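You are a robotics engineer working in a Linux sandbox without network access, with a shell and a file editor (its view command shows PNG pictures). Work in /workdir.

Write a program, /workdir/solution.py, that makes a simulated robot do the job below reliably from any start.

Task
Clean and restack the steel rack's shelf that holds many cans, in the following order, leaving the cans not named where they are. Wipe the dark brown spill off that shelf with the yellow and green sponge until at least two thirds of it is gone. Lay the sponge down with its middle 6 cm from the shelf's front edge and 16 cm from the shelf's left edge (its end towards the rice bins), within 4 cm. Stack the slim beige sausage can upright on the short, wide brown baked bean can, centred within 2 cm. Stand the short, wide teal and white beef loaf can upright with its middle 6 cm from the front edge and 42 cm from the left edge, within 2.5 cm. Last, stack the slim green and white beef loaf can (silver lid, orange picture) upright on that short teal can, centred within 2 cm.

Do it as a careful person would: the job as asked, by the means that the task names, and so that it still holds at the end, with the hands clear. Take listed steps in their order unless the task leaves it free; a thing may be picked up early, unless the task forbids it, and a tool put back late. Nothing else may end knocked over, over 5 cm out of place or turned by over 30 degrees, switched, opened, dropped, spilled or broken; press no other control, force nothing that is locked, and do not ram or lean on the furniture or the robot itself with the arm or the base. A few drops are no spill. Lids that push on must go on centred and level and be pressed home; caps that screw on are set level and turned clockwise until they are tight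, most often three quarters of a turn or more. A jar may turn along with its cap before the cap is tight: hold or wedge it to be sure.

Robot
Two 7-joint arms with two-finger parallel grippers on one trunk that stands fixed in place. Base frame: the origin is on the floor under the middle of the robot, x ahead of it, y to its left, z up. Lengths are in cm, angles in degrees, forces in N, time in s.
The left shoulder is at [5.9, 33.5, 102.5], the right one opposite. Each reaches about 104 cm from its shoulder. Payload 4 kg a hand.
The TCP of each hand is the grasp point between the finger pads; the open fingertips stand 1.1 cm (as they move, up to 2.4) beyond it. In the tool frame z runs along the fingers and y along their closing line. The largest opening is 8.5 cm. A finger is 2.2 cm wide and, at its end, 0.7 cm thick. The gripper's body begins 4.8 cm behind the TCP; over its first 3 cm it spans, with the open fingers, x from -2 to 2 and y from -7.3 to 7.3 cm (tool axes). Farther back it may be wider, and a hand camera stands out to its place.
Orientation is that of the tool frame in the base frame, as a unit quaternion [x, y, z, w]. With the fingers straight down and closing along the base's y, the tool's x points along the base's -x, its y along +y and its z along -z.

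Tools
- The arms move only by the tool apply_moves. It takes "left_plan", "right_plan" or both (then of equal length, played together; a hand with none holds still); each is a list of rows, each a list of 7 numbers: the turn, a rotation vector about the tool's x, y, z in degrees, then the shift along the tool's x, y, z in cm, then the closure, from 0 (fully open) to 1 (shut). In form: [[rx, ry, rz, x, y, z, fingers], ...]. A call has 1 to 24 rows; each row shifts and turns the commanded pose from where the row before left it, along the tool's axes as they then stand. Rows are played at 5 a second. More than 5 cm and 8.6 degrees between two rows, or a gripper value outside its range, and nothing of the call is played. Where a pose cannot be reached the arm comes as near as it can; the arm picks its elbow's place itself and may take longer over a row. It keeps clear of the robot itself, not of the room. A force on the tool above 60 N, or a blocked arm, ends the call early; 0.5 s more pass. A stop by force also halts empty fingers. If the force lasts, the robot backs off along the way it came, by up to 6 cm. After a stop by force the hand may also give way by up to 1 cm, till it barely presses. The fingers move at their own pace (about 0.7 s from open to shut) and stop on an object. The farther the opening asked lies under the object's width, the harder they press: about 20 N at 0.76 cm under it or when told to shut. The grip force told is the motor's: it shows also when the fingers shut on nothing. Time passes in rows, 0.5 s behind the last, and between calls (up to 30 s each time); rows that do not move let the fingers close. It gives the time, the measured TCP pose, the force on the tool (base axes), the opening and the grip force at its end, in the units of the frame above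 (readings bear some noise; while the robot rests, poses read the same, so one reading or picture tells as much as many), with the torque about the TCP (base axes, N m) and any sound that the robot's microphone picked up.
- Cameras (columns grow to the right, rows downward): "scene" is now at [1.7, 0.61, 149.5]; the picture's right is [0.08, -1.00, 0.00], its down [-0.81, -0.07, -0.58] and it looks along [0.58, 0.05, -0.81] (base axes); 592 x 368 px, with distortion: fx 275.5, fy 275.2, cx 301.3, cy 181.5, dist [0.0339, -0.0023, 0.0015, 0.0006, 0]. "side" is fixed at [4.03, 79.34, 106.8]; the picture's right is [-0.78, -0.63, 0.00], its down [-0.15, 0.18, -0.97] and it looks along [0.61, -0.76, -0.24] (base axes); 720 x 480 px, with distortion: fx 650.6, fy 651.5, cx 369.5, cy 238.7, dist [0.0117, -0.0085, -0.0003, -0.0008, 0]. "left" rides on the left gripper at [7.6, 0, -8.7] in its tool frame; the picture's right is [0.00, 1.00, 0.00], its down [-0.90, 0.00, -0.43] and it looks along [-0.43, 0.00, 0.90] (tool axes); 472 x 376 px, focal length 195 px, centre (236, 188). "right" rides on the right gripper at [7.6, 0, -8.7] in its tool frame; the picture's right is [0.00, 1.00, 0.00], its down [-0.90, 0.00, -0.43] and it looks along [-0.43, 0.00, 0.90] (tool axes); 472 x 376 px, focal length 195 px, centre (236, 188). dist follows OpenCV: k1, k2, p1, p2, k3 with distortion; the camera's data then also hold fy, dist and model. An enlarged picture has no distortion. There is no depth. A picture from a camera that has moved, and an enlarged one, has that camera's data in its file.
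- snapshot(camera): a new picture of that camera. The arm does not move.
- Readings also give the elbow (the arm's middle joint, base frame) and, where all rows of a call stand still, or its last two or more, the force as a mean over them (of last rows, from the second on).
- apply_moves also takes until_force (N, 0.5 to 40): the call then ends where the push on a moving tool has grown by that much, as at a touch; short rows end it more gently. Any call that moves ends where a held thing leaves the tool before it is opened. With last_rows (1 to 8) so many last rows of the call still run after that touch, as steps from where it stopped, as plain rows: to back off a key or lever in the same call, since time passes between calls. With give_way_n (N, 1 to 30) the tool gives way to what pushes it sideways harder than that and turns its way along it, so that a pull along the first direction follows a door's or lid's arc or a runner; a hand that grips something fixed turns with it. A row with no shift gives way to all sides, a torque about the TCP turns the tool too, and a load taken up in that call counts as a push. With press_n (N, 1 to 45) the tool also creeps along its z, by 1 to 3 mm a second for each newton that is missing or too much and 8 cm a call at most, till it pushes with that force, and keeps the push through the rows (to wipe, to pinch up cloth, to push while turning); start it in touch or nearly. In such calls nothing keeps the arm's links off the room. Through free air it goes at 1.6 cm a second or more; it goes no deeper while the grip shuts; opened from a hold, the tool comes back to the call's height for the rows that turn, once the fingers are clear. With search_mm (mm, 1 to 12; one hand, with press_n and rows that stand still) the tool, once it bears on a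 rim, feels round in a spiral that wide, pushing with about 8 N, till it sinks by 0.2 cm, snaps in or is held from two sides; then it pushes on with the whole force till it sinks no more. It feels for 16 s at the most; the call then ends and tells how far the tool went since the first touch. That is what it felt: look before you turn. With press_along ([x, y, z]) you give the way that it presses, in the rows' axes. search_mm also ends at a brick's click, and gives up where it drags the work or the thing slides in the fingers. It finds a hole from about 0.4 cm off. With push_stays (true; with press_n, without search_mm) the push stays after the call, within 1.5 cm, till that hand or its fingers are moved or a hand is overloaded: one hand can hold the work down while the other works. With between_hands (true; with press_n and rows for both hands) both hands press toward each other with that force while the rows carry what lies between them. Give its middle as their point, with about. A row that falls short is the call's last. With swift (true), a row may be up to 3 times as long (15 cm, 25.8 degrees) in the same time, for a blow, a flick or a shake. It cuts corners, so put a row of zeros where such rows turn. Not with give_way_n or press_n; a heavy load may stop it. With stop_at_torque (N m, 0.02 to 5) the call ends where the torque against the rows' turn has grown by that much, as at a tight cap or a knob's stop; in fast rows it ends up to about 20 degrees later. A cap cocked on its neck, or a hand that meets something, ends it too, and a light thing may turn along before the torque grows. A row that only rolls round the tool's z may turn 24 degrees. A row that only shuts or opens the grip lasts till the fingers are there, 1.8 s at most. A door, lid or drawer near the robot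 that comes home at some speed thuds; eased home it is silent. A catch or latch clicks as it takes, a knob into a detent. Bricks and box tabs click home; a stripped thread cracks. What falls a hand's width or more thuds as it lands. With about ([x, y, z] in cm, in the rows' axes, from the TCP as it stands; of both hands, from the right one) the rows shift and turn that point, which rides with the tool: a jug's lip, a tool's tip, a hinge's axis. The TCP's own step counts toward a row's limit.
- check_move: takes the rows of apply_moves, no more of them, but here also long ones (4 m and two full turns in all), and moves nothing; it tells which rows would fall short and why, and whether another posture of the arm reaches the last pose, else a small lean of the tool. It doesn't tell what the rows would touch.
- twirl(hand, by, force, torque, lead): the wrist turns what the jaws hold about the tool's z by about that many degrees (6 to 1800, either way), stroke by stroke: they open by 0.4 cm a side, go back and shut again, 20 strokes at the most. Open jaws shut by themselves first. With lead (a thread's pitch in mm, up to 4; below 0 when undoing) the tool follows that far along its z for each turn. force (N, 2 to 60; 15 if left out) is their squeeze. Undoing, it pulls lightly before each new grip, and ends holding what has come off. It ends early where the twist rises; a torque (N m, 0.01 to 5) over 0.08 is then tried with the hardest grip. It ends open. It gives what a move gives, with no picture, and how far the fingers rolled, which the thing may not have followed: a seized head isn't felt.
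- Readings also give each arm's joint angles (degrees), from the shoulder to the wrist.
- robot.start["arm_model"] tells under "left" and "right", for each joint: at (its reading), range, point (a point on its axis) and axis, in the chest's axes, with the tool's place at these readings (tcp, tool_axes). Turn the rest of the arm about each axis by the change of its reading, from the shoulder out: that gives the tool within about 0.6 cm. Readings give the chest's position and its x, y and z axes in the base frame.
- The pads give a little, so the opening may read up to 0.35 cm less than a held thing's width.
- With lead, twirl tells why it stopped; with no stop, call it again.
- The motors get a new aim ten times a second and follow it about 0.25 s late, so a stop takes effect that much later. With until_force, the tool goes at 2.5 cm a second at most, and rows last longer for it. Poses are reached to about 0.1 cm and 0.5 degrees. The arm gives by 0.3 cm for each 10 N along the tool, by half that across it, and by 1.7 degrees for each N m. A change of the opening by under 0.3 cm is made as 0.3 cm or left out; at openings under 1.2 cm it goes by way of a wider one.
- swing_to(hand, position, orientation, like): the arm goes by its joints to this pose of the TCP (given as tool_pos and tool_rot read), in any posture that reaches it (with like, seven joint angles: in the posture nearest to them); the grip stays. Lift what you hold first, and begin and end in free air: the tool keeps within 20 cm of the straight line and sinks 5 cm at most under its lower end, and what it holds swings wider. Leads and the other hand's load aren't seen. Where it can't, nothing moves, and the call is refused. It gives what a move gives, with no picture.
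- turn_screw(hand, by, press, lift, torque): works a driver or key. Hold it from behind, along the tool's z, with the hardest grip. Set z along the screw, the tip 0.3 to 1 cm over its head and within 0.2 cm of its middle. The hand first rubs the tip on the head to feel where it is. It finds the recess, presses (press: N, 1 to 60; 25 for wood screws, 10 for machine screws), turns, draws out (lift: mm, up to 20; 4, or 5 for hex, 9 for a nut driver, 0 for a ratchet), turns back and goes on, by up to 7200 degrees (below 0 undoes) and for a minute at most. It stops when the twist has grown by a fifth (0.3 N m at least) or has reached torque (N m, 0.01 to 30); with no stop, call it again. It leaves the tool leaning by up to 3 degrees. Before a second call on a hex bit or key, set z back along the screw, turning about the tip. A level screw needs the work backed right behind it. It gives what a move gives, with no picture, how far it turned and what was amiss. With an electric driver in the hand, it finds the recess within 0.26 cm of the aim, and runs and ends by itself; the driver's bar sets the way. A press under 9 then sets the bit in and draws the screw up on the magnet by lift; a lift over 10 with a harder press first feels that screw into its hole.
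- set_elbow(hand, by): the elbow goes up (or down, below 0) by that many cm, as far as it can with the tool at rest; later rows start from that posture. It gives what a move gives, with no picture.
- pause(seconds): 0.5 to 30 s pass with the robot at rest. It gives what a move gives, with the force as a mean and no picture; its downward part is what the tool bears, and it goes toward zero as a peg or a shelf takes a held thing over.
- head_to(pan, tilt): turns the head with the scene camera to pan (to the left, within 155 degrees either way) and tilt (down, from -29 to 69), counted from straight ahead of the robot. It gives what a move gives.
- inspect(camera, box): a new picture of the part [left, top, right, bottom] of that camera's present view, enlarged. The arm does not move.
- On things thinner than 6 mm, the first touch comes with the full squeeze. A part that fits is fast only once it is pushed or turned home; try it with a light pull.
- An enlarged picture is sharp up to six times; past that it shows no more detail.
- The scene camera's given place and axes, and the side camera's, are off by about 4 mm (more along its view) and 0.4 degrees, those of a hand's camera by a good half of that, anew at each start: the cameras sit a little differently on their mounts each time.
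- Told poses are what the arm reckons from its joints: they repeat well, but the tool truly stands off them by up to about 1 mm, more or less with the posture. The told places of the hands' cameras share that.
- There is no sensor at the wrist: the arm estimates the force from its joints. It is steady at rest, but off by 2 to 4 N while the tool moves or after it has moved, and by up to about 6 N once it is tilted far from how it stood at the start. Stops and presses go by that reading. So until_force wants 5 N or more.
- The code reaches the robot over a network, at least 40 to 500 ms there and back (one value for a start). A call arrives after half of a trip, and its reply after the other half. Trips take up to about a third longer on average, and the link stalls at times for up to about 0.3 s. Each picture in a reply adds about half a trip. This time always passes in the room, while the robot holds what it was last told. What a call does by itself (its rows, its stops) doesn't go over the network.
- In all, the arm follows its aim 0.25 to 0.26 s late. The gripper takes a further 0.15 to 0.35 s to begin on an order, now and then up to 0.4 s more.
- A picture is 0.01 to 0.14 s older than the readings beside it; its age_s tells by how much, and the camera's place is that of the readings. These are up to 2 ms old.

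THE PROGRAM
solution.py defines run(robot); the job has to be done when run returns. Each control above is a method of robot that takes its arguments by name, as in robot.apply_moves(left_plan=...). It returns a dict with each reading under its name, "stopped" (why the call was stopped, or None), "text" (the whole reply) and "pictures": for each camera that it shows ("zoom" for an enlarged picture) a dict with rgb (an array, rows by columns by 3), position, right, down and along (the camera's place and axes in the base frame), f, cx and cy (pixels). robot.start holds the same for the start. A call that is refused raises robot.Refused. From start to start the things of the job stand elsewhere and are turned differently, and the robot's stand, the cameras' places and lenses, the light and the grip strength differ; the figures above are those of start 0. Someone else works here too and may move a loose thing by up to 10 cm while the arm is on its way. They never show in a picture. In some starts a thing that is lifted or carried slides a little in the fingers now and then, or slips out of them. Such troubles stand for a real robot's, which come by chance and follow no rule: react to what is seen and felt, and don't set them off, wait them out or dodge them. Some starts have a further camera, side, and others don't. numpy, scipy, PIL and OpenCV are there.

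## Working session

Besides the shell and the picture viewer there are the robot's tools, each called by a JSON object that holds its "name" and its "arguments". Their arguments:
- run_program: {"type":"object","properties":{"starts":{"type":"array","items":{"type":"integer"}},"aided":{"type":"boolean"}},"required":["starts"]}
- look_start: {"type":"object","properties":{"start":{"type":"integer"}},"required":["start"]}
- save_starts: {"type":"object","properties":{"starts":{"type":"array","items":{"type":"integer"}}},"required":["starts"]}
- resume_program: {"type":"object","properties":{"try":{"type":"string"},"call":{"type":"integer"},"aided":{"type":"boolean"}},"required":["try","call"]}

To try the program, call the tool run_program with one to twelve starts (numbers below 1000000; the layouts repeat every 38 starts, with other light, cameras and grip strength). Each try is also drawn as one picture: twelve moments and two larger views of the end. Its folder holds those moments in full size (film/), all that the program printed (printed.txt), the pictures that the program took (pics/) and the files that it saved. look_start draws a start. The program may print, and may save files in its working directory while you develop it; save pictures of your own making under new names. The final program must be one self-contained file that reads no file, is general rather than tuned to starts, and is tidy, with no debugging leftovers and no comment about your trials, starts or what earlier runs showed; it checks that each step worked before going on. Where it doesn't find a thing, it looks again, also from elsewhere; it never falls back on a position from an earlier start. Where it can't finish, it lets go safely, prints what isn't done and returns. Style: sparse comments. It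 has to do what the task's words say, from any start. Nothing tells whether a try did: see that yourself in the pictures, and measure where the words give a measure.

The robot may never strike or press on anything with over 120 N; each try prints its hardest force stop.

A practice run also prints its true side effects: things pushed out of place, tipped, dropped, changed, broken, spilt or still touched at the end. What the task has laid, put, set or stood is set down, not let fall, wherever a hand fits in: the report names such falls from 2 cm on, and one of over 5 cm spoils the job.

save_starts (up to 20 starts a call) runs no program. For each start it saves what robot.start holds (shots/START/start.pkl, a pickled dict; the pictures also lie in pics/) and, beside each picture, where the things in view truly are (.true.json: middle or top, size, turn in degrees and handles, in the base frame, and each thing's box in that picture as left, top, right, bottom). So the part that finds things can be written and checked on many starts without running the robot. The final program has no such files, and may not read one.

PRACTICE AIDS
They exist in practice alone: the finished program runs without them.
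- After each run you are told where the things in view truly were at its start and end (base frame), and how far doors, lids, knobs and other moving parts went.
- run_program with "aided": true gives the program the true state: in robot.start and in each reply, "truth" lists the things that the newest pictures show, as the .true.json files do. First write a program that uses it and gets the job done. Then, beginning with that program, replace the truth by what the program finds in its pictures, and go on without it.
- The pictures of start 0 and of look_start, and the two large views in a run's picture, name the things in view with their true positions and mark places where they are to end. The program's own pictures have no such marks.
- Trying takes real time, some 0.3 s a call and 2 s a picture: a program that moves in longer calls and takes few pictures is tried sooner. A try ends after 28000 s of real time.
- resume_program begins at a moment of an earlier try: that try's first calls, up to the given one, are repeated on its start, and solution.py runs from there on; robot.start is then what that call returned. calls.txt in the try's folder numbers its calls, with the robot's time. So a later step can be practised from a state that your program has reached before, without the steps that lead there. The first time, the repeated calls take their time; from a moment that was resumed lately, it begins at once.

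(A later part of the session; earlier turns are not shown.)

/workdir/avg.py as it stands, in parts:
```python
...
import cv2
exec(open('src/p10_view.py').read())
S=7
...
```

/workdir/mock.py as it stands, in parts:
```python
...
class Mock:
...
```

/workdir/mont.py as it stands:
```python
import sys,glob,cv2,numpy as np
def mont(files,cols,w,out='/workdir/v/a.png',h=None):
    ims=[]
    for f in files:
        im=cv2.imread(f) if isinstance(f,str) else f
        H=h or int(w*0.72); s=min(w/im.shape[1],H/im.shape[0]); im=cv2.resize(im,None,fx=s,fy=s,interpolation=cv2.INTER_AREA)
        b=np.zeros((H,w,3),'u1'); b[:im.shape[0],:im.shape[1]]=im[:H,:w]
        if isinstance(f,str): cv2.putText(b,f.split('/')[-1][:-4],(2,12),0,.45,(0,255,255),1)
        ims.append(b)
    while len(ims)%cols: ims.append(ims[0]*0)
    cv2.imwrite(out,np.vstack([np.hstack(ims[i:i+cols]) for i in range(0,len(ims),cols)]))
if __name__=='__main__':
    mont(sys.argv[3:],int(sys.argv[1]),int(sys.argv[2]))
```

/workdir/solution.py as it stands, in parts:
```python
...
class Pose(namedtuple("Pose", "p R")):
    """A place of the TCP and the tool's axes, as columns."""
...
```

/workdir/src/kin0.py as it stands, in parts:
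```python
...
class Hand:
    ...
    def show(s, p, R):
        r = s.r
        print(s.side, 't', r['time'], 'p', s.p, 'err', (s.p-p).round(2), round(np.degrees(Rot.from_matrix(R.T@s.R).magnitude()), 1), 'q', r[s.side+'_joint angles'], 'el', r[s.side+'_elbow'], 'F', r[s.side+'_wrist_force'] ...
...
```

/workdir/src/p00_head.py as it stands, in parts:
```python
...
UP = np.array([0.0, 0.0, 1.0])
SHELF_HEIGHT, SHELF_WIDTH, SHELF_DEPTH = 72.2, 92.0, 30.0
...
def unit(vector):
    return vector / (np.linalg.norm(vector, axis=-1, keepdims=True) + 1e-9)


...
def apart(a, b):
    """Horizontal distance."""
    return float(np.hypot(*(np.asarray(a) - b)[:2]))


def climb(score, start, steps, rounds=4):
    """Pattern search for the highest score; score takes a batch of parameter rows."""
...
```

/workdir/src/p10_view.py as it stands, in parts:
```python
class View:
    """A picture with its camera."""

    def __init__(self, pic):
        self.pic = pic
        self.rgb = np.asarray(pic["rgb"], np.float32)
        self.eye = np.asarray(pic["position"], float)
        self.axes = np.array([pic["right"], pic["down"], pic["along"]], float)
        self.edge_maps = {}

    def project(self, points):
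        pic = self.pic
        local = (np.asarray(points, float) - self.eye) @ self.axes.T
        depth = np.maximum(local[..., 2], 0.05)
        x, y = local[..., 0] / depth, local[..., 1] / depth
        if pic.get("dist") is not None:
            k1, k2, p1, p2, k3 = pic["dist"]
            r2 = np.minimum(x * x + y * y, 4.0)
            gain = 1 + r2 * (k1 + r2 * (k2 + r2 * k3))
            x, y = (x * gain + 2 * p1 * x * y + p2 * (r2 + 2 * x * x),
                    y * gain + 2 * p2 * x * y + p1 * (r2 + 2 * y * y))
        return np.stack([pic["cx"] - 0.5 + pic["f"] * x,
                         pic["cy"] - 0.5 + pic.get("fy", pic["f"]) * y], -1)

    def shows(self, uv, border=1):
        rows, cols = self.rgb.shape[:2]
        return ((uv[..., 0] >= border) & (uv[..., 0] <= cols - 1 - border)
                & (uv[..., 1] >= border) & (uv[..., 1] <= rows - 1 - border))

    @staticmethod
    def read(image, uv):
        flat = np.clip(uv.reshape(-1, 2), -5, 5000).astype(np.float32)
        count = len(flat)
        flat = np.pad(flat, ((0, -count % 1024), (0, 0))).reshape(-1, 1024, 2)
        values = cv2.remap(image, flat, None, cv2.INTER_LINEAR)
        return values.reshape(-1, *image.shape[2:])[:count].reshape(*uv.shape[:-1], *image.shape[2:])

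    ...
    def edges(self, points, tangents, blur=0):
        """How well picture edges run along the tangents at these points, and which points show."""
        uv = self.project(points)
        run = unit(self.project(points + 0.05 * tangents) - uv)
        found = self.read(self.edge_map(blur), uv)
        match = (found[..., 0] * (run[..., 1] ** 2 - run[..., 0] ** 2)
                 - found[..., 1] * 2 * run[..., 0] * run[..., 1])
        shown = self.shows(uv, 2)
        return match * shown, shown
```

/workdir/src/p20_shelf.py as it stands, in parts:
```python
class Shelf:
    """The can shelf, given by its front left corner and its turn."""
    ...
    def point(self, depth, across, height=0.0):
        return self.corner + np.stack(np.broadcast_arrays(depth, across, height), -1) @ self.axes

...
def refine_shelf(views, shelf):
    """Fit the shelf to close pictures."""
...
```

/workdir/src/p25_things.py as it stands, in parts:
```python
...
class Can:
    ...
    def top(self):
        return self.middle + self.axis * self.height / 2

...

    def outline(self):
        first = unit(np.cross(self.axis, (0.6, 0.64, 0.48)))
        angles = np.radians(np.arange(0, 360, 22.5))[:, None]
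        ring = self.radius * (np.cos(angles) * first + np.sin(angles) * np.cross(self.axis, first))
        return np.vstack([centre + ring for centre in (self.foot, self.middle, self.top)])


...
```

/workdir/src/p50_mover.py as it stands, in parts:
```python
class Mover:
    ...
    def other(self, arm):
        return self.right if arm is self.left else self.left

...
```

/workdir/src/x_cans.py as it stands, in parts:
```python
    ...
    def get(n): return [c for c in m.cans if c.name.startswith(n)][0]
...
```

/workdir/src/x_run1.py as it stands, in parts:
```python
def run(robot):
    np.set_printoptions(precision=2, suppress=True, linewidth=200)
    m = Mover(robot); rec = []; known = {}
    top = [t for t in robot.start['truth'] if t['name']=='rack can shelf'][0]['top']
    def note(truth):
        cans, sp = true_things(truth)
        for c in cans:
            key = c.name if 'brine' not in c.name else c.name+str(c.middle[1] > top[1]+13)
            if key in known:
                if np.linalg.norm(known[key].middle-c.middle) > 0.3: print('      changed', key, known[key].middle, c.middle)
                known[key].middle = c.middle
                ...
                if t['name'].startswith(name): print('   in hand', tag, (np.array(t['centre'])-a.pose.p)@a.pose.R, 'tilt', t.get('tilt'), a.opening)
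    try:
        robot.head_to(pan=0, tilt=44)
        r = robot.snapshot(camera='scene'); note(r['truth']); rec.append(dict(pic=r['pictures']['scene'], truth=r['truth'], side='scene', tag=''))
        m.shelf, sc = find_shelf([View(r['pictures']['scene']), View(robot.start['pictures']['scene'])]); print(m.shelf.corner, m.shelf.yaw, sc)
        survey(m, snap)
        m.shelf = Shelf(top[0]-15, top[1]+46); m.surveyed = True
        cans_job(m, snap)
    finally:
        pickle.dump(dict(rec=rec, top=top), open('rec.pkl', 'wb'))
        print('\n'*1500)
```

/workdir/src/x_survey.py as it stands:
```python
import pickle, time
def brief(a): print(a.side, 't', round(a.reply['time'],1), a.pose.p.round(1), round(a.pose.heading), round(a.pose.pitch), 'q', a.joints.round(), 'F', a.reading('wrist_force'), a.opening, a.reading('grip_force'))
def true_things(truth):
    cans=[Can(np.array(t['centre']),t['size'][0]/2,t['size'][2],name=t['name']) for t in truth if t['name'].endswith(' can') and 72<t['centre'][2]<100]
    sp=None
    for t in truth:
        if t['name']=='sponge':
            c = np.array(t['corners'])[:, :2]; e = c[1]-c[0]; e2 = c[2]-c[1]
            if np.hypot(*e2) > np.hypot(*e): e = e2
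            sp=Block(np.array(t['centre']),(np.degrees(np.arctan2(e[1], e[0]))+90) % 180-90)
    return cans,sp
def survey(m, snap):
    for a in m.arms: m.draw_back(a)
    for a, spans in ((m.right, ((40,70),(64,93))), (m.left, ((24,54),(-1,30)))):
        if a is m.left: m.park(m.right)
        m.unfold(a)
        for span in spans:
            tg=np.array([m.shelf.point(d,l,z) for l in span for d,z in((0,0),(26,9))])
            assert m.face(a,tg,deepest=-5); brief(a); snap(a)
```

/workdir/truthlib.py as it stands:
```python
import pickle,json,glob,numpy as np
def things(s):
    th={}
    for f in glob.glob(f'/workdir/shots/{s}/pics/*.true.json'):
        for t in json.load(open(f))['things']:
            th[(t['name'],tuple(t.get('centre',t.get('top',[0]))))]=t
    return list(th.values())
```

```bash
cd /workdir; cat runs/007_start11/calls.txt | tr '\n' ';'; echo; grep -v '^$' runs/007_start3/printed.txt | head -24 | cut -c1-140; python3 - <<'E'
import pickle,numpy as np
from mont import mont
r=pickle.load(open('/workdir/runs/007_start3/rec.pkl','rb'))['rec']
print([(i,x['side'],x['tag']) for i,x in enumerate(r)])
mont([r[i]['pic']['rgb'][...,::-1] for i in (2,4,5,6,7,9,10,12,14,20,25,27)],4,400,h=320)
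E
```

```text
1 1.2 s head_to;2 1.3 s snapshot;3 6.2 s apply_moves;4 10.1 s apply_moves;5 18.1 s swing_to;6 20.7 s apply_moves;7 22.7 s apply_moves;8 22.7 s snapshot;
[59.7 49.5 72.2] 0.25 0.39979566847485215
right t 22.9 [51.  -5.6 82.2] 0 26 q [ 67.  55.  12. 130. -54. -58. -10.] F [-0.5 -3.4  0.5] 8.53 0.1
right t 25.5 [ 50.9 -21.   85.2] -12 35 q [ 52.  41.  16. 142. -45. -48. -11.] F [-1.2 -3.   0.5] 8.53 0.1
left t 46.4 [50.8 10.5 82.2] 0 26 q [ 62.  56.  12. 137. -47. -64. -17.] F [-1.1 -2.2 -0.9] 8.53 0.0
left t 48.5 [50.8 18.9 82.2] 12 26 q [ 59.  56.  14. 140. -52. -62. -21.] F [ 0.  -2.8 -0.3] 8.53 0.0
sausage plan 0.5s 8.5 9 -36 20 5.0 2 12
observer True
left t 68.8 [62.   8.7 82.2] -36 18 q [ 16.  61.   5. 126.  23. -80.  -2.] F [-1.4 -0.5  0.4] 8.53 0.2
right t 74.6 [ 71.3 -19.9  77.3] -36 20 q [ 40.  70.   6.  88. -84. -60.  23.] F [-3.7 -0.7 -0.1] 5.41 30.4
      changed sausage can [ 71.3 -19.8  76.6] [ 71.2 -19.7  78.1]
   in hand lifted [-0.6  -0.03  0.13] tilt 1 5.41
right t 80.2 [76.9 -7.2 86.2] 12 20 q [ 27.  56.   3. 102. -15. -48.   4.] F [-2.3 -5.4 -0.1] 5.41 30.8
      changed sausage can [ 71.2 -19.7  78.1] [76.9 -7.2 85.5]
   in hand hover [-0.65 -0.    0.22] tilt 0 5.41
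True 0.06999999999997897
right t 84.3 [77.  -7.2 84.7] 12 20 q [ 27.  58.   3. 101. -15. -50.   3.] F [-0.7 -5.8  2.8] 5.41 30.8
      changed sausage can [76.9 -7.2 85.5] [76.9 -7.2 84.1]
family plan 0.3s 8.5 1 0 20 4.0 2 16
right t 103.5 [ 74.6 -26.7  76.2] 0 20 q [ 14.  68.   7. 110.  -9. -67.  -7.] F [-1.8 -5.4  2. ] 6.94 30.4
      changed family size beef loaf can [ 74.6 -26.7  76.1] [ 74.6 -26.6  77.6]
   in hand lifted [-0.13 -0.07  0.08] tilt 0 6.94
right t 110.7 [66.2  7.9 77.6] 16 20 q [ 43.  67.  -3.  99. -33. -60.  10.] F [-1.1 -5.6 -0.6] 6.94 30.9
      changed family size beef loaf can [ 74.6 -26.6  77.6] [66.3  7.9 77.5]
   in hand hover [-0.09 -0.02  0.11] tilt 0 6.94
[(0, 'scene', ''), (1, 'right', ''), (2, 'right', ''), (3, 'left', ''), (4, 'left', ''), (5, 'left', ''), (6, 'right', 'standoff'), (7, 'right', 'around'), (8, 'right', 'lifted'), (9, 'right', 'hover'), (10, 'left', 'obs hover'), (11, 'left', 'obs touch'), (12, 'right', 'away'), (13, 'left', 'obs away'), (14, 'right', 'standoff'), (15, 'right', 'around'), (16, 'right', 'lifted'), (17, 'right', 'hover'), (18, 'right', 'away'), (19, 'right', ''), (20, 'left', 'standoff'), (21, 'left', 'around'), (22, 'left', 'lifted'), (23, 'left', 'hover'), (24, 'right', 'obs hover'), (25, 'right', 'obs touch'), (26, 'left', 'away'), (27, 'right', 'obs away')]
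```

View /workdir/v/a.png

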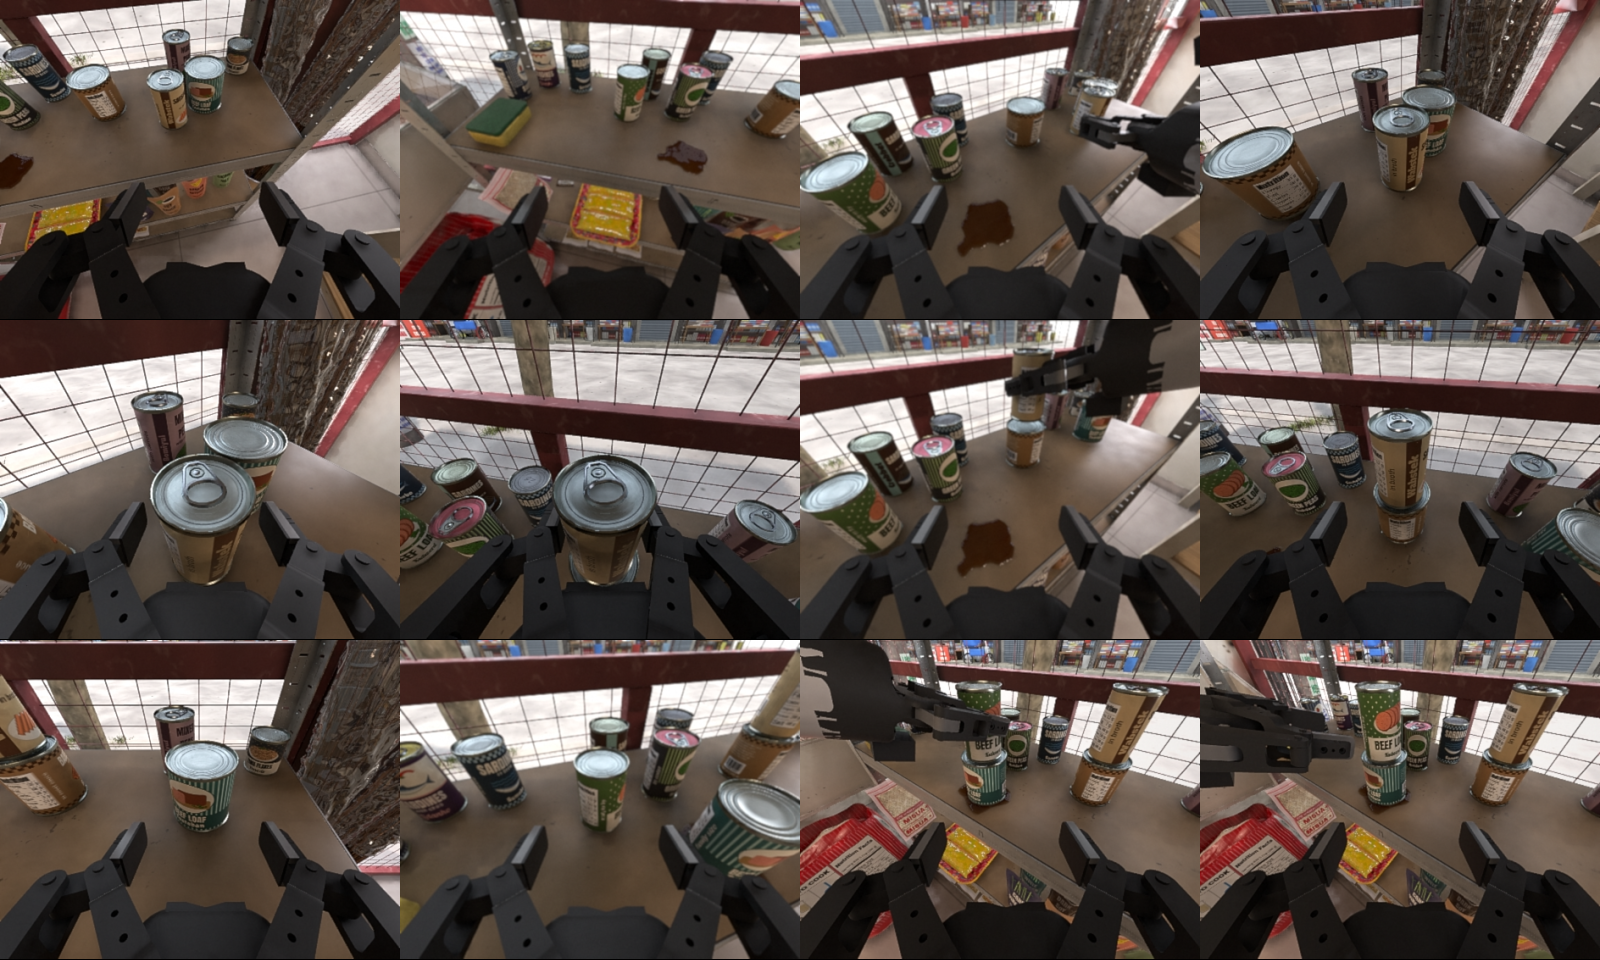

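```bash
cd /workdir; cat > src/x_log.py <<'E'
import builtins, pickle, time, traceback
_log = open('log.txt', 'w')
def print(*a): builtins.print(*a, file=_log, flush=True)
CALLS = []
class Spy:
    def __init__(s, robot): s._r = robot; s.start = robot.start; s.Refused = robot.Refused; s.n = 0; s.last = None
    def __getattr__(s, name):
        f = getattr(s._r, name)
        def call(**kw):
            t = time.time(); r = f(**kw); s.n += 1; s.last = r
            side = kw.get('hand') or ('left' if 'left_plan' in kw else 'right' if 'right_plan' in kw else None)
            CALLS.append((name, kw, {k: v for k, v in r.items() if k not in ('pictures',)}))
            if side and name != 'check_move':
                P = Pose(np.array(r[side+'_tool_pos']), Rotation.from_quat(r[side+'_tool_rot']).as_matrix())
                extra = {k: v for k, v in r.items() if not k.startswith(('left', 'right', 'chest', 'head')) and k not in ('stopped', 'text', 'time', 'truth', 'pictures')}
                print('  #%d %.0fs(%.0f)' % (s.n, r['time'], time.time()-t), name[:5], side[0], len(kw.get(side+'_plan', [])), P.p.round(1), round(P.heading), round(P.pitch), 'q', np.round(r[side+'_joint angles']).astype(int).tolist(), 'F', r[side+'_wrist_force'], r[side+'_opening'], r[side+'_grip_force'], (r['stopped'] or '')[:110], extra or '')
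            return r
        return call
E
sed -i "s/    m = Mover(robot); rec/    robot = Spy(robot); m = Mover(robot); rec/; s/        print('\\\\n'\*1500)/        pickle.dump(CALLS, open('calls.pkl', 'wb'))/; s/^    finally:/    except Exception: print(traceback.format_exc()); builtins.print('EXC')\n    finally:/" src/x_run1.py
cd src; cat p00* p10* p20* p25* p40* p45* p50* p55* x_log.py x_survey.py x_cans.py x_run1.py > ../solution.py
```

```text
(no output)
```

{"name": "run_program", "arguments": {"starts": [7,20,25], "aided": true}}

```text
start 7: the program ran to its end; ended at 161 s after 78 calls; force stops 0; side effects: sponge was laid on the spill, not wiped over it; picture: runs/008_start7/film.png
truly, at the start (base frame, cm): sponge middle [59.2, 33.2, 73.8]; rack can shelf top [70.0, -1.0, 72.2], turned -90.0 degrees; sausage can middle [66.3, -24.8, 76.6], turned -54.0 degrees; baked bean can middle [72.7, -12.8, 75.9], turned -34.0 degrees; family size beef loaf can middle [69.6, -31.7, 76.1], turned -116.0 degrees; small beef loaf can middle [72.0, 14.5, 76.6], turned -82.0 degrees; green pea can middle [72.4, 3.6, 76.6], turned -61.0 degrees; tomato mackerel can middle [76.6, -4.2, 110.8], turned -85.0 degrees; brine sardine can middle [78.0, 25.9, 76.6], turned -41.0 degrees; soy sauce sardine can middle [78.5, 10.0, 76.6], turned -53.0 degrees; tomato sardine can middle [71.8, 38.5, 76.6], turned 21.0 degrees; chilli sardine can middle [78.4, 34.1, 76.6], turned -83.0 degrees; brine sardine can middle [79.2, -1.0, 76.6], turned -49.0 degrees; mixed pea can middle [78.7, -28.2, 76.6], turned -68.0 degrees; instant noodle cup middle [72.0, -25.5, 142.3], turned -88.0 degrees
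truly, at the end (base frame, cm): sponge middle [59.2, 33.2, 73.8]; rack can shelf top [70.0, -1.0, 72.2], turned -90.0 degrees; sausage can middle [72.8, -12.8, 84.1], turned -16.0 degrees; baked bean can middle [72.7, -12.8, 75.9], turned -34.0 degrees; family size beef loaf can middle [60.9, 3.1, 76.1], turned -98.0 degrees; small beef loaf can middle [60.9, 3.1, 84.4], turned -81.0 degrees; green pea can middle [72.4, 3.6, 76.6], turned -61.0 degrees; soy sauce sardine can middle [78.5, 10.0, 76.6], turned -53.0 degrees; brine sardine can middle [79.2, -1.0, 76.6], turned -49.0 degrees; mixed pea can middle [78.7, -28.2, 76.6], turned -68.0 degrees; brine sardine can middle [78.0, 25.9, 76.6], turned -41.0 degrees; tomato mackerel can middle [76.6, -4.2, 110.8], turned -85.0 degrees; cane vinegar pouch middle [57.8, -8.6, 47.5], turned -90.0 degrees; white vinegar pouch middle [62.9, -9.1, 47.7], turned -90.0 degrees; soy sauce pouch middle [58.0, -18.2, 47.7], turned -90.0 degrees; dark soy pouch middle [63.2, -17.8, 47.4], turned -90.0 degrees
truly, parts that move: red rice glass lid turns from 0 (shut) to 122 (open) degrees: -0 at the start, -0 to -0 on the way, -0 at the end; scoop well glass lid turns from 0 (shut) to 122 (open) degrees: -0 at the start, -0 to -0 on the way, -0 at the end; empty brown rice well lid turns from 0 (shut) to 80 (open) degrees: -0 at the start, -0 to -0 on the way, -0 at the end

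start 20: the program ran to its end; ended at 146 s after 77 calls; force stops 0; side effects: sponge was laid on the spill, not wiped over it; picture: runs/008_start20/film.png
truly, at the start (base frame, cm): sponge middle [65.2, 39.5, 73.8]; rack can shelf top [75.1, 4.0, 72.2], turned -90.0 degrees; sausage can middle [71.3, -19.8, 76.6], turned -54.0 degrees; baked bean can middle [74.6, -1.6, 75.9], turned 2.0 degrees; family size beef loaf can middle [74.6, -26.7, 76.1], turned -116.0 degrees; small beef loaf can middle [77.0, 19.5, 76.6], turned -82.0 degrees; tomato mackerel can middle [81.6, 0.8, 110.8], turned -85.0 degrees; green pea can middle [77.4, 8.6, 76.6], turned -61.0 degrees; soy sauce sardine can middle [83.5, 15.0, 76.6], turned -53.0 degrees; brine sardine can middle [83.0, 30.9, 76.6], turned -41.0 degrees; tomato sardine can middle [76.8, 43.5, 76.6], turned 21.0 degrees
truly, at the end (base frame, cm): sponge middle [65.2, 39.5, 73.8]; rack can shelf top [75.1, 4.0, 72.2], turned -90.0 degrees; sausage can middle [74.7, -1.7, 84.1], turned -10.0 degrees; baked bean can middle [74.6, -1.6, 75.9], turned 2.0 degrees; family size beef loaf can middle [66.2, 8.0, 76.1], turned -99.0 degrees; small beef loaf can middle [66.1, 8.0, 84.4], turned -87.0 degrees; green pea can middle [77.4, 8.6, 76.6], turned -61.0 degrees; soy sauce sardine can middle [83.5, 15.0, 76.6], turned -53.0 degrees; brine sardine can middle [84.2, 4.0, 76.6], turned -49.0 degrees; brine sardine can middle [83.0, 30.9, 76.6], turned -41.0 degrees; mixed pea can middle [83.7, -23.2, 76.6], turned -68.0 degrees; tomato mackerel can middle [81.6, 0.8, 110.8], turned -85.0 degrees; cane vinegar pouch middle [62.8, -3.6, 47.5], turned -90.0 degrees; soy sauce pouch middle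 [63.0, -13.2, 47.7], turned -90.0 degrees; white vinegar pouch middle [67.9, -4.1, 47.7], turned -90.0 degrees; dark soy pouch middle [68.2, -12.8, 47.4], turned -90.0 degrees
truly, parts that move: red rice glass lid turns from 0 (shut) to 122 (open) degrees: -0 at the start, -0 to -0 on the way, -0 at the end; scoop well glass lid turns from 0 (shut) to 122 (open) degrees: -0 at the start, -0 to -0 on the way, -0 at the end

start 25: the program ran to its end; ended at 151 s after 76 calls; force stops 0; side effects: sponge was laid on the spill, not wiped over it; picture: runs/008_start25/film.png
truly, at the start (base frame, cm): sponge middle [68.5, 34.3, 73.8]; rack can shelf top [80.0, -1.0, 72.2], turned -90.0 degrees; sausage can middle [76.3, -24.8, 76.6], turned -54.0 degrees; baked bean can middle [80.2, -12.3, 75.9], turned 41.0 degrees; family size beef loaf can middle [79.6, -31.7, 76.1], turned -116.0 degrees; small beef loaf can middle [80.3, 13.7, 76.6], turned 175.0 degrees; tomato mackerel can middle [86.6, -4.2, 110.8], turned -85.0 degrees
truly, at the end (base frame, cm): sponge middle [68.5, 34.3, 73.8]; rack can shelf top [80.0, -1.0, 72.2], turned -90.0 degrees; sausage can middle [80.2, -12.3, 84.1], turned -23.0 degrees; baked bean can middle [80.2, -12.3, 75.9], turned 41.0 degrees; family size beef loaf can middle [71.0, 3.0, 76.1], turned -100.0 degrees; small beef loaf can middle [71.1, 3.0, 84.4], turned 175.0 degrees; green pea can middle [82.4, 3.6, 76.6], turned -61.0 degrees; soy sauce sardine can middle [88.5, 10.0, 76.6], turned -53.0 degrees; brine sardine can middle [89.2, -1.0, 76.6], turned -49.0 degrees; brine sardine can middle [88.0, 25.9, 76.6], turned -41.0 degrees; tomato mackerel can middle [86.6, -4.2, 110.8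], turned -85.0 degrees; tomato sardine can middle [81.8, 38.5, 76.6], turned 21.0 degrees; cane vinegar pouch middle [67.8, -8.6, 47.5], turned -90.0 degrees; chilli sardine can middle [88.4, 34.1, 76.6], turned -83.0 degrees; white vinegar pouch middle [72.9, -9.1, 47.7], turned -90.0 degrees; soy sauce pouch middle [68.0, -18.2, 47.7], turned -90.0 degrees
truly, parts that move: scoop well glass lid turns from 0 (shut) to 122 (open) degrees: -0 at the start, -0 to -0 on the way, -0 at the end; red rice glass lid turns from 0 (shut) to 122 (open) degrees: -0 at the start, -0 to -0 on the way, -0 at the end; empty brown rice well lid turns from 0 (shut) to 80 (open) degrees: -0 at the start, -0 to -0 on the way, -0 at the end
```

```bash
cd /workdir; grep -h "in hand hover\|MOVED\|changed sponge" runs/008*/log.txt | cut -c1-70; cat > t_null.py <<'E'
import sys
from mock import *
for f in ('p00_head','p10_view','p20_shelf','p25_things','p40_arm'): exec(open(f'src/{f}.py').read())
np.set_printoptions(precision=0,suppress=True,linewidth=200)
C=pickle.load(open('runs/008_start7/calls.pkl','rb')); R=Mock(7,globals())
for i,(n,kw,r) in enumerate(C[:34]):
    side=kw.get('hand') or ('left' if 'left_plan' in kw else 'right' if 'right_plan' in kw else None)
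    if side:
        m=getattr(R,n)(**kw); print(i,n[:5],side[0],len(kw.get(side+'_plan',[])),round(r['time']),np.array(m[side+'_joint angles']),np.array(r[side+'_joint angles']),kw.get('by',''))
        R.state.update({k:v for k,v in r.items() if k.startswith(side)})
E
python3 t_null.py
```

```text
   in hand hover [-0.95  0.11  0.42] tilt 1 5.35
   in hand hover [-0.19 -0.01  0.07] tilt 1 6.88
MOVED small [77.  19.5 76.6] [74.  26.8 76.6]
   in hand hover [-0.67 -0.07  0.06] tilt 0 5.28
   in hand hover [-0.6   0.02  0.1 ] tilt 0 5.36
   in hand hover [-0.15  0.02  0.08] tilt 0 6.91
   in hand hover [-0.6   0.    0.19] tilt 0 5.31
   in hand hover [-0.62 -0.03  0.16] tilt 1 5.41
   in hand hover [-0.13 -0.08  0.06] tilt 1 6.89
   in hand hover [-0.61 -0.11  0.1 ] tilt 1 5.32
2 apply l 9 6 [-11.  13. -13. 126.   4.  42. 175.] [-37.  18. -45. 125.  18.  44. 160.] 
3 apply r 9 9 [-48.  23. -61. 125.  28.  47. 149.] [-50.  26. -66. 125.  32.  49. 144.] 
4 swing r 0 17 [ 39.  12.   0. 126.   0.  42.   0.] [ 36.  12.  -3. 126.   1.  42.  -1.] 
5 apply r 8 20 [ 41.  45.   3. 140.   1. -65.  -2.] [ 40.  45.   1. 140.   1. -66.  -1.] 
6 apply r 6 23 [ 59.  56.  -4. 140. -57. -75. -13.] [ 60.  56.  -4. 140. -58. -75. -13.] 
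8 apply r 3 25 [ 59.  55.  -4. 132. -82. -68.  -7.] [ 59.  55.  -4. 132. -82. -68.  -7.] 
10 apply r 16 30 [ 22.  31.  22. 136. -97. -66.  16.] [ 21.  31.  22. 136. -97. -66.  17.] 
11 swing l 0 39 [ 39.  12.   0. 126.   0.  42.   0.] [ 38.  12.  -2. 126.   0.  42.  -0.] 
12 apply l 8 42 [ 40.  45.   2. 140.   1. -65.  -1.] [ 40.  45.   2. 140.   0. -65.  -1.] 
13 apply l 5 44 [ 62.  55.  -4. 134. -62. -71.  -7.] [ 78.  56.  16. 135. -58. -57. -18.] 
14 set_e l 0 45 [ 72.  55.   9. 135. -60. -62. -14.] [ 75.  55.  13. 135. -59. -59. -16.] 0.7813458835846347
16 apply l 3 47 [ 73.  56.  14. 139. -66. -58. -19.] [ 73.  56.  14. 139. -66. -58. -20.] 
17 set_e l 0 48 [ 69.  56.   9. 138. -67. -61. -17.] [ 70.  56.  10. 139. -67. -60. -18.] 0.5770073293099927
19 apply l 17 54 [ 35.  35.  41. 136. -98. -54.  18.] [ 35.  35.  41. 136. -98. -54.  19.] 
20 set_e l 0 56 [ 15.  30.  14. 135. -97. -70.  16.] [ 29.  33.  34. 136. -98. -59.  18.] 2.113226700157611
21 apply r 20 62 [ 47.  64.   3. 107. -85. -66.   9.] [ 47.  64.   3. 107. -85. -66.   9.] 
22 apply l 24 69 [ 30.  57.   7. 134.  -2. -78.  -7.] [ 30.  57.   7. 134.  -2. -78.  -6.] 
23 apply l 4 70 [ 30.  62.   8. 132.  11. -86.  -4.] [ 30.  62.   7. 132.  10. -87.  -4.] 
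26 apply r 6 73 [ 39.  67.   7. 102. -77. -61.   9.] [ 40.  68.   8. 102. -77. -61.   9.] 
28 apply r 2 76 [ 40.  68.   8. 102. -77. -61.   9.] [ 40.  68.   8. 102. -77. -61.   8.] 
29 apply r 2 77 [ 40.  65.   8. 103. -77. -60.  10.] [ 40.  65.   8. 103. -77. -60.  10.] 
31 apply r 10 81 [ 30.  54.   7. 112. -23. -55.   0.] [ 30.  54.   6. 112. -24. -55.   1.] 
```

```bash
cd /workdir; python3 - <<'E'
s=open('src/p10_view.py').read()
s=s.replace('''    """A picture with its camera."""

    def __init__(self, pic):''','''    """A picture with its camera; balls mark the parts of the robot that may be in it."""

    def __init__(self, pic, balls=()):''')
s=s.replace('''        self.edge_maps = {}

''','''        self.edge_maps = {}
        self.robot_depth = np.full(self.rgb.shape[:2], 999, np.float32)
        for ball in sorted(balls, key=lambda ball: -np.linalg.norm(ball[:3] - self.eye)):
            if (ball[:3] - self.eye) @ self.axes[2] > ball[3] + 1:
                self.paint(self.robot_depth, ball[:3] + (ball[3] + 0.2) * BALL, 0)
        self.depth = self.robot_depth.copy()

    def paint(self, image, points, value, grow=1):
        hull = cv2.convexHull(np.clip(np.round(self.project(points)), -3000, 3000).astype(np.int32))
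        cv2.fillConvexPoly(image, hull, float(value))
        cv2.polylines(image, [hull], True, float(value), grow)

    def hide_behind(self, things):
        self.depth = self.robot_depth.copy()
        for thing in things:
            layer = np.full_like(self.depth, 999)
            self.paint(layer, thing.outline(), apart(thing.middle, self.eye), 3)
            self.depth = np.minimum(self.depth, layer)

    def sees(self, points):
        uv = self.project(points)
        depth = self.read(self.depth, uv, cv2.INTER_NEAREST)
        return self.shows(uv, 2) & (np.linalg.norm((points - self.eye)[..., :2], axis=-1) < depth)

''')
s=s.replace("def read(image, uv):","def read(image, uv, mode=cv2.INTER_LINEAR):").replace("flat, None, cv2.INTER_LINEAR)","flat, None, mode)")
s=s.replace("shown = self.shows(uv, 2)","shown = self.sees(points)")
s='''
BALL = unit(np.array([way for way in itertools.product((-1.0, 0.0, 1.0), repeat=3) if any(way)]))

'''+s
open('src/p10_view.py','w').write(s)
import pickle
r=pickle.load(open('/workdir/runs/007_start3/rec.pkl','rb'))['rec']
print({t['name']:t['size'] for x in r for t in x['truth'] if 'tuna' in t['name']})
E
cat > src/p30_cans.py <<'E'

SLIM, WIDE, FLAT = (2.7, 8.8), (3.45, 7.65), (3.3, 5.8)
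CAN_SIZES = {"sausage": SLIM, "green beef loaf": SLIM, "baked bean": (3.4, 7.5), "teal beef loaf": (3.5, 7.8)}
CAN_MATCH = 0.36


def can_edges(view, middles, axes, size, blur):
    """Sum of the edge matches along the outlines of cans, and the count of outline points that show."""
    radius, height = size
    middles, axes = middles[:, None], np.broadcast_to(axes, middles.shape)[:, None]
    to_eye = view.eye - middles
    rise = (to_eye * axes).sum(-1, keepdims=True)
    flat = to_eye - rise * axes
    front, cosine = unit(flat), np.minimum(radius / (np.linalg.norm(flat, axis=-1, keepdims=True) + 1e-6), 1)
    side = np.cross(axes, front)
    end = np.where(rise >= 0, 1, -1) * axes * (height / 2 - 0.1)
    parts = []
    for centre, angles in ((middles + end, np.arange(-171, 180, 18)), (middles - end, np.linspace(-68, 68, 9))):
        cos, sin = np.cos(np.radians(angles))[:, None], np.sin(np.radians(angles))[:, None]
        facing = (cos > cosine) | (np.abs(rise) > height / 2)
        parts.append((centre + radius * (cos * front + sin * side), cos * side - sin * front, facing))
    for sign in (-1, 1):
        flank = (radius - 0.06) * (cosine * front + sign * np.sqrt(1 - cosine ** 2) * side)
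        points = middles + flank + axes * height * np.linspace(-0.4, 0.4, 6)[:, None]
        parts.append((points, np.broadcast_to(axes, points.shape), np.ones((*points.shape[:2], 1), bool)))
    points, tangents, facing = (np.concatenate(part, 1) for part in zip(*parts))
    match, shown = view.edges(points, tangents, blur)
    return (np.maximum(match, -0.15) * facing[..., 0]).sum(1), (shown & facing[..., 0]).sum(1)


def can_match(views, middles, size, axes=UP, blur=0):
    sums, counts = np.sum([can_edges(view, middles, axes, size, blur) for view in views], 0)
    return sums / np.maximum(counts + 3, 24)


def share_seen(views, can):
    size = can.radius, can.height
    return max(can_edges(view, can.middle[None], can.axis, size, 0)[1][0] for view in views) / 41


def fit_standing(views, middle, size, step=0.4):
    def score(rows):
        return can_match(views, np.column_stack([rows, np.full(len(rows), middle[2])]), size)

    place, match = climb(score, middle[:2], (step, step), 3)
    return Can(np.array([*place, middle[2]]), *size, match=match)


def standing_candidates(views, feet, size, count):
    """The best fits of a can of that size on a grid of foot points."""
    middles = feet + UP * size[1] / 2
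    scores = can_match(views, middles.reshape(-1, 3), size, blur=1.5).reshape(feet.shape[:2]).astype(np.float32)
    peaks = scores >= cv2.dilate(scores, np.ones((3, 3)))
    return [fit_standing(views, middle, size) for middle in middles[peaks][np.argsort(-scores[peaks])[:count]]]


def find_cans(views, shelf):
    """All cans that stand on the shelf, or on another can."""
    for view in views:
        view.hide_behind([])
    feet = shelf.point(*np.meshgrid(np.arange(0.5, SHELF_DEPTH - 1, 0.6), np.arange(2, SHELF_WIDTH - 2, 0.6)))
    candidates = [can for size, count in ((SLIM, 45), (WIDE, 15), (FLAT, 15))
                  for can in standing_candidates(views, feet, size, count)]
    nudges = np.arange(-3.3, 3.4, 0.6)
    found = []
    while candidates:
        best = max(candidates, key=lambda can: can.match)
        if best.match < CAN_MATCH:
            break
        best = fit_standing(views, best.middle, (best.radius, best.height), 0.2)
        if best.top[2] < shelf.z + 10:
            candidates += standing_candidates(views, best.top + np.dstack(np.meshgrid(nudges, nudges, 0)), SLIM, 2)
        found.append(best)
        for view in views:
            view.hide_behind(found)
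        candidates = [can for can in candidates if not can.overlaps(best)]
        for can in candidates:
            can.match = can_match(views, can.middle[None], (can.radius, can.height))[0]
    return found

E
python3 - <<'E'
s=open('/workdir/src/p25_things.py').read()
s=s.replace('''    def outline(self):
        first''','''    def overlaps(self, other):
        return (apart(self.middle, other.middle) < self.radius + other.radius - 0.8
                and abs(self.middle[2] - other.middle[2]) < 4)

    def outline(self):
        first''')
open('/workdir/src/p25_things.py','w').write(s)
E
cat > t_cans.py <<'E'
import sys,time,glob,pickle
for f in ('p00_head','p10_view','p20_shelf','p25_things','p30_cans','p40_arm','p45_space','x_survey'): exec(open(f'src/{f}.py').read())
np.set_printoptions(precision=2,suppress=True,linewidth=200)
CAN_MATCH=0.28
def cmp(found,cans):
    tp=[];fp=[];err=[]
    for c in found:
        t=min(cans,key=lambda t:np.linalg.norm(t.middle-c.middle)); e=np.linalg.norm(t.middle-c.middle)
        if e<1.5 and abs(t.height-c.height)<.5: tp.append(c.match); err.append(apart(t.middle,c.middle))
        else: fp.append(c.match)
    return tp,fp,err
if __name__=='__main__':
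  TP=[];FP=[];ER=[]
  for f in sys.argv[2:]:
    D=pickle.load(open(f+'/rec.pkl','rb')); r=D['rec']; top=D['top']; sh0=Shelf(top[0]-15,top[1]+46)
    if len(r)<5: continue
    V=[View(x['pic'],x['balls']) for x in r[1:5]]; t=time.time()
    sh,m=refine_shelf(V,Shelf(sh0.corner[0]+1.7,sh0.corner[1]-1.3,0.8)); 
    cans=[c for x in r[1:5] for c in true_things(x['truth'])[0]]
    tp,fp,err=cmp(find_cans(V,sh),cans)
    print(f,sh.corner-sh0.corner,round(sh.yaw,2),round(m,2),len(tp),np.sort(tp)[:4],'fp',np.array(fp)[:3],'err',round(max(err),2),round(time.time()-t,1))
    if sys.argv[1]=='all':
      for i,x in enumerate(r[5:],5):
        if x['tag'] in('','standoff','away','obs away','around'):
            tp,fp,err=cmp(find_cans([View(x['pic'],x['balls'])],sh),true_things(x['truth'])[0]+cans); TP+=tp;FP+=fp;ER+=err
            if fp and max(fp)>0.4: print('   ',i,x['tag'],np.array(fp)[:3])
  if TP: print('tp',np.percentile(TP,[1,5,10,25,50]),'fp',np.sort(FP)[::-1][:20],'err',np.percentile(ER,[50,90,99,100]))
E
python3 t_cans.py all runs/007_start[35] runs/008*
```

```text
{'tuna can': [5.6, 5.6, 5.8]}
runs/007_start3 [-0.05 -0.62 -0.2 ] 0.12 0.24 12 [0.45 0.45 0.56 0.57] fp [0.5  0.51 0.54] err 1.37 4.3
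    5  [0.7  0.61 0.59]
    6 standoff [0.62 0.56 0.38]
    7 around [0.5  0.47 0.36]
    12 away [0.64 0.59 0.58]
    13 obs away [0.7  0.58 0.51]
    14 standoff [0.55 0.39 0.38]
    15 around [0.65 0.54 0.47]
    18 away [0.58 0.56 0.55]
    19  [0.5  0.43 0.43]
    20 standoff [0.56 0.48 0.49]
    21 around [0.56 0.46 0.4 ]
    26 away [0.5  0.49 0.48]
    27 obs away [0.56 0.5  0.42]
runs/007_start5 [ 0.2   0.25 -0.25] -0.17 0.24 12 [0.43 0.51 0.58 0.59] fp [0.58 0.5  0.52] err 0.41 4.1
    5  [0.56 0.47 0.52]
    6 standoff [0.57 0.44 0.44]
    7 around [0.64 0.48 0.46]
    12 away [0.62 0.53 0.48]
    13 obs away [0.49 0.46 0.49]
    14 standoff [0.56 0.49 0.47]
    15 around [0.54 0.44 0.4 ]
    18 away [0.49 0.44 0.39]
    19  [0.49 0.47 0.44]
    20 standoff [0.59 0.52 0.48]
    21 around [0.44 0.39 0.44]
    26 away [0.48 0.45 0.38]
    27 obs away [0.48 0.46 0.44]
runs/008_start20 [ 0.25 -0.2  -0.05] -0.1 0.26 12 [0.47 0.47 0.57 0.59] fp [0.51 0.53 0.48] err 1.32 4.2
    5  [0.61 0.57 0.52]
    6 standoff [0.62 0.53 0.41]
    7 around [0.59 0.45 0.44]
    12 away [0.66 0.6  0.73]
    13 obs away [0.58 0.58 0.57]
    14 standoff [0.5  0.39 0.38]
    15 around [0.51 0.42 0.43]
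    18 away [0.61 0.53 0.5 ]
    19  [0.5  0.49 0.39]
    20 standoff [0.56 0.51 0.58]
    21 standoff [0.51 0.46 0.46]
    22 around [0.44 0.46 0.42]
    27 away [0.48 0.53 0.5 ]
    28 obs away [0.43 0.38 0.37]
runs/008_start25 [-0.12  0.07  0.2 ] 0.05 0.23 12 [0.4  0.5  0.58 0.6 ] fp [0.58 0.5  0.48] err 0.71 4.1
    5  [0.51 0.47 0.43]
    6 standoff [0.64 0.63 0.44]
    7 around [0.5  0.49 0.35]
    12 away [0.58 0.48 0.44]
    13 obs away [0.63 0.52 0.45]
    14 standoff [0.56 0.4  0.37]
    15 around [0.62 0.46 0.38]
    18 away [0.59 0.54 0.5 ]
    19  [0.63 0.52 0.49]
    20 standoff [0.61 0.55 0.55]
    21 around [0.52 0.46 0.4 ]
    26 away [0.46 0.46 0.48]
    27 obs away [0.56 0.5  0.53]
runs/008_start7 [-0.1 -0.5 -0.1] 0.13 0.22 11 [0.55 0.55 0.55 0.57] fp [0.53 0.49 0.47] err 0.8 4.3
    5  [0.59 0.52 0.45]
    6 standoff [0.55 0.54 0.44]
    7 around [0.5  0.47 0.42]
    12 away [0.59 0.51 0.5 ]
    13 obs away [0.53 0.61 0.47]
    14 standoff [0.57 0.39 0.34]
    15 around [0.6  0.59 0.43]
    18 away [0.63 0.57 0.5 ]
    19  [0.57 0.58 0.53]
    20 standoff [0.42 0.38 0.36]
    21 around [0.43 0.38 0.37]
    26 away [0.49 0.47 0.47]
    27 obs away [0.53 0.48 0.48]
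tp [0.36 0.43 0.47 0.53 0.61] fp [0.73 0.7  0.7  0.66 0.65 0.64 0.64 0.64 0.64 0.63 0.63 0.63 0.63 0.62 0.62 0.62 0.62 0.61 0.61 0.61] err [0.46 1.02 1.36 1.46]
```

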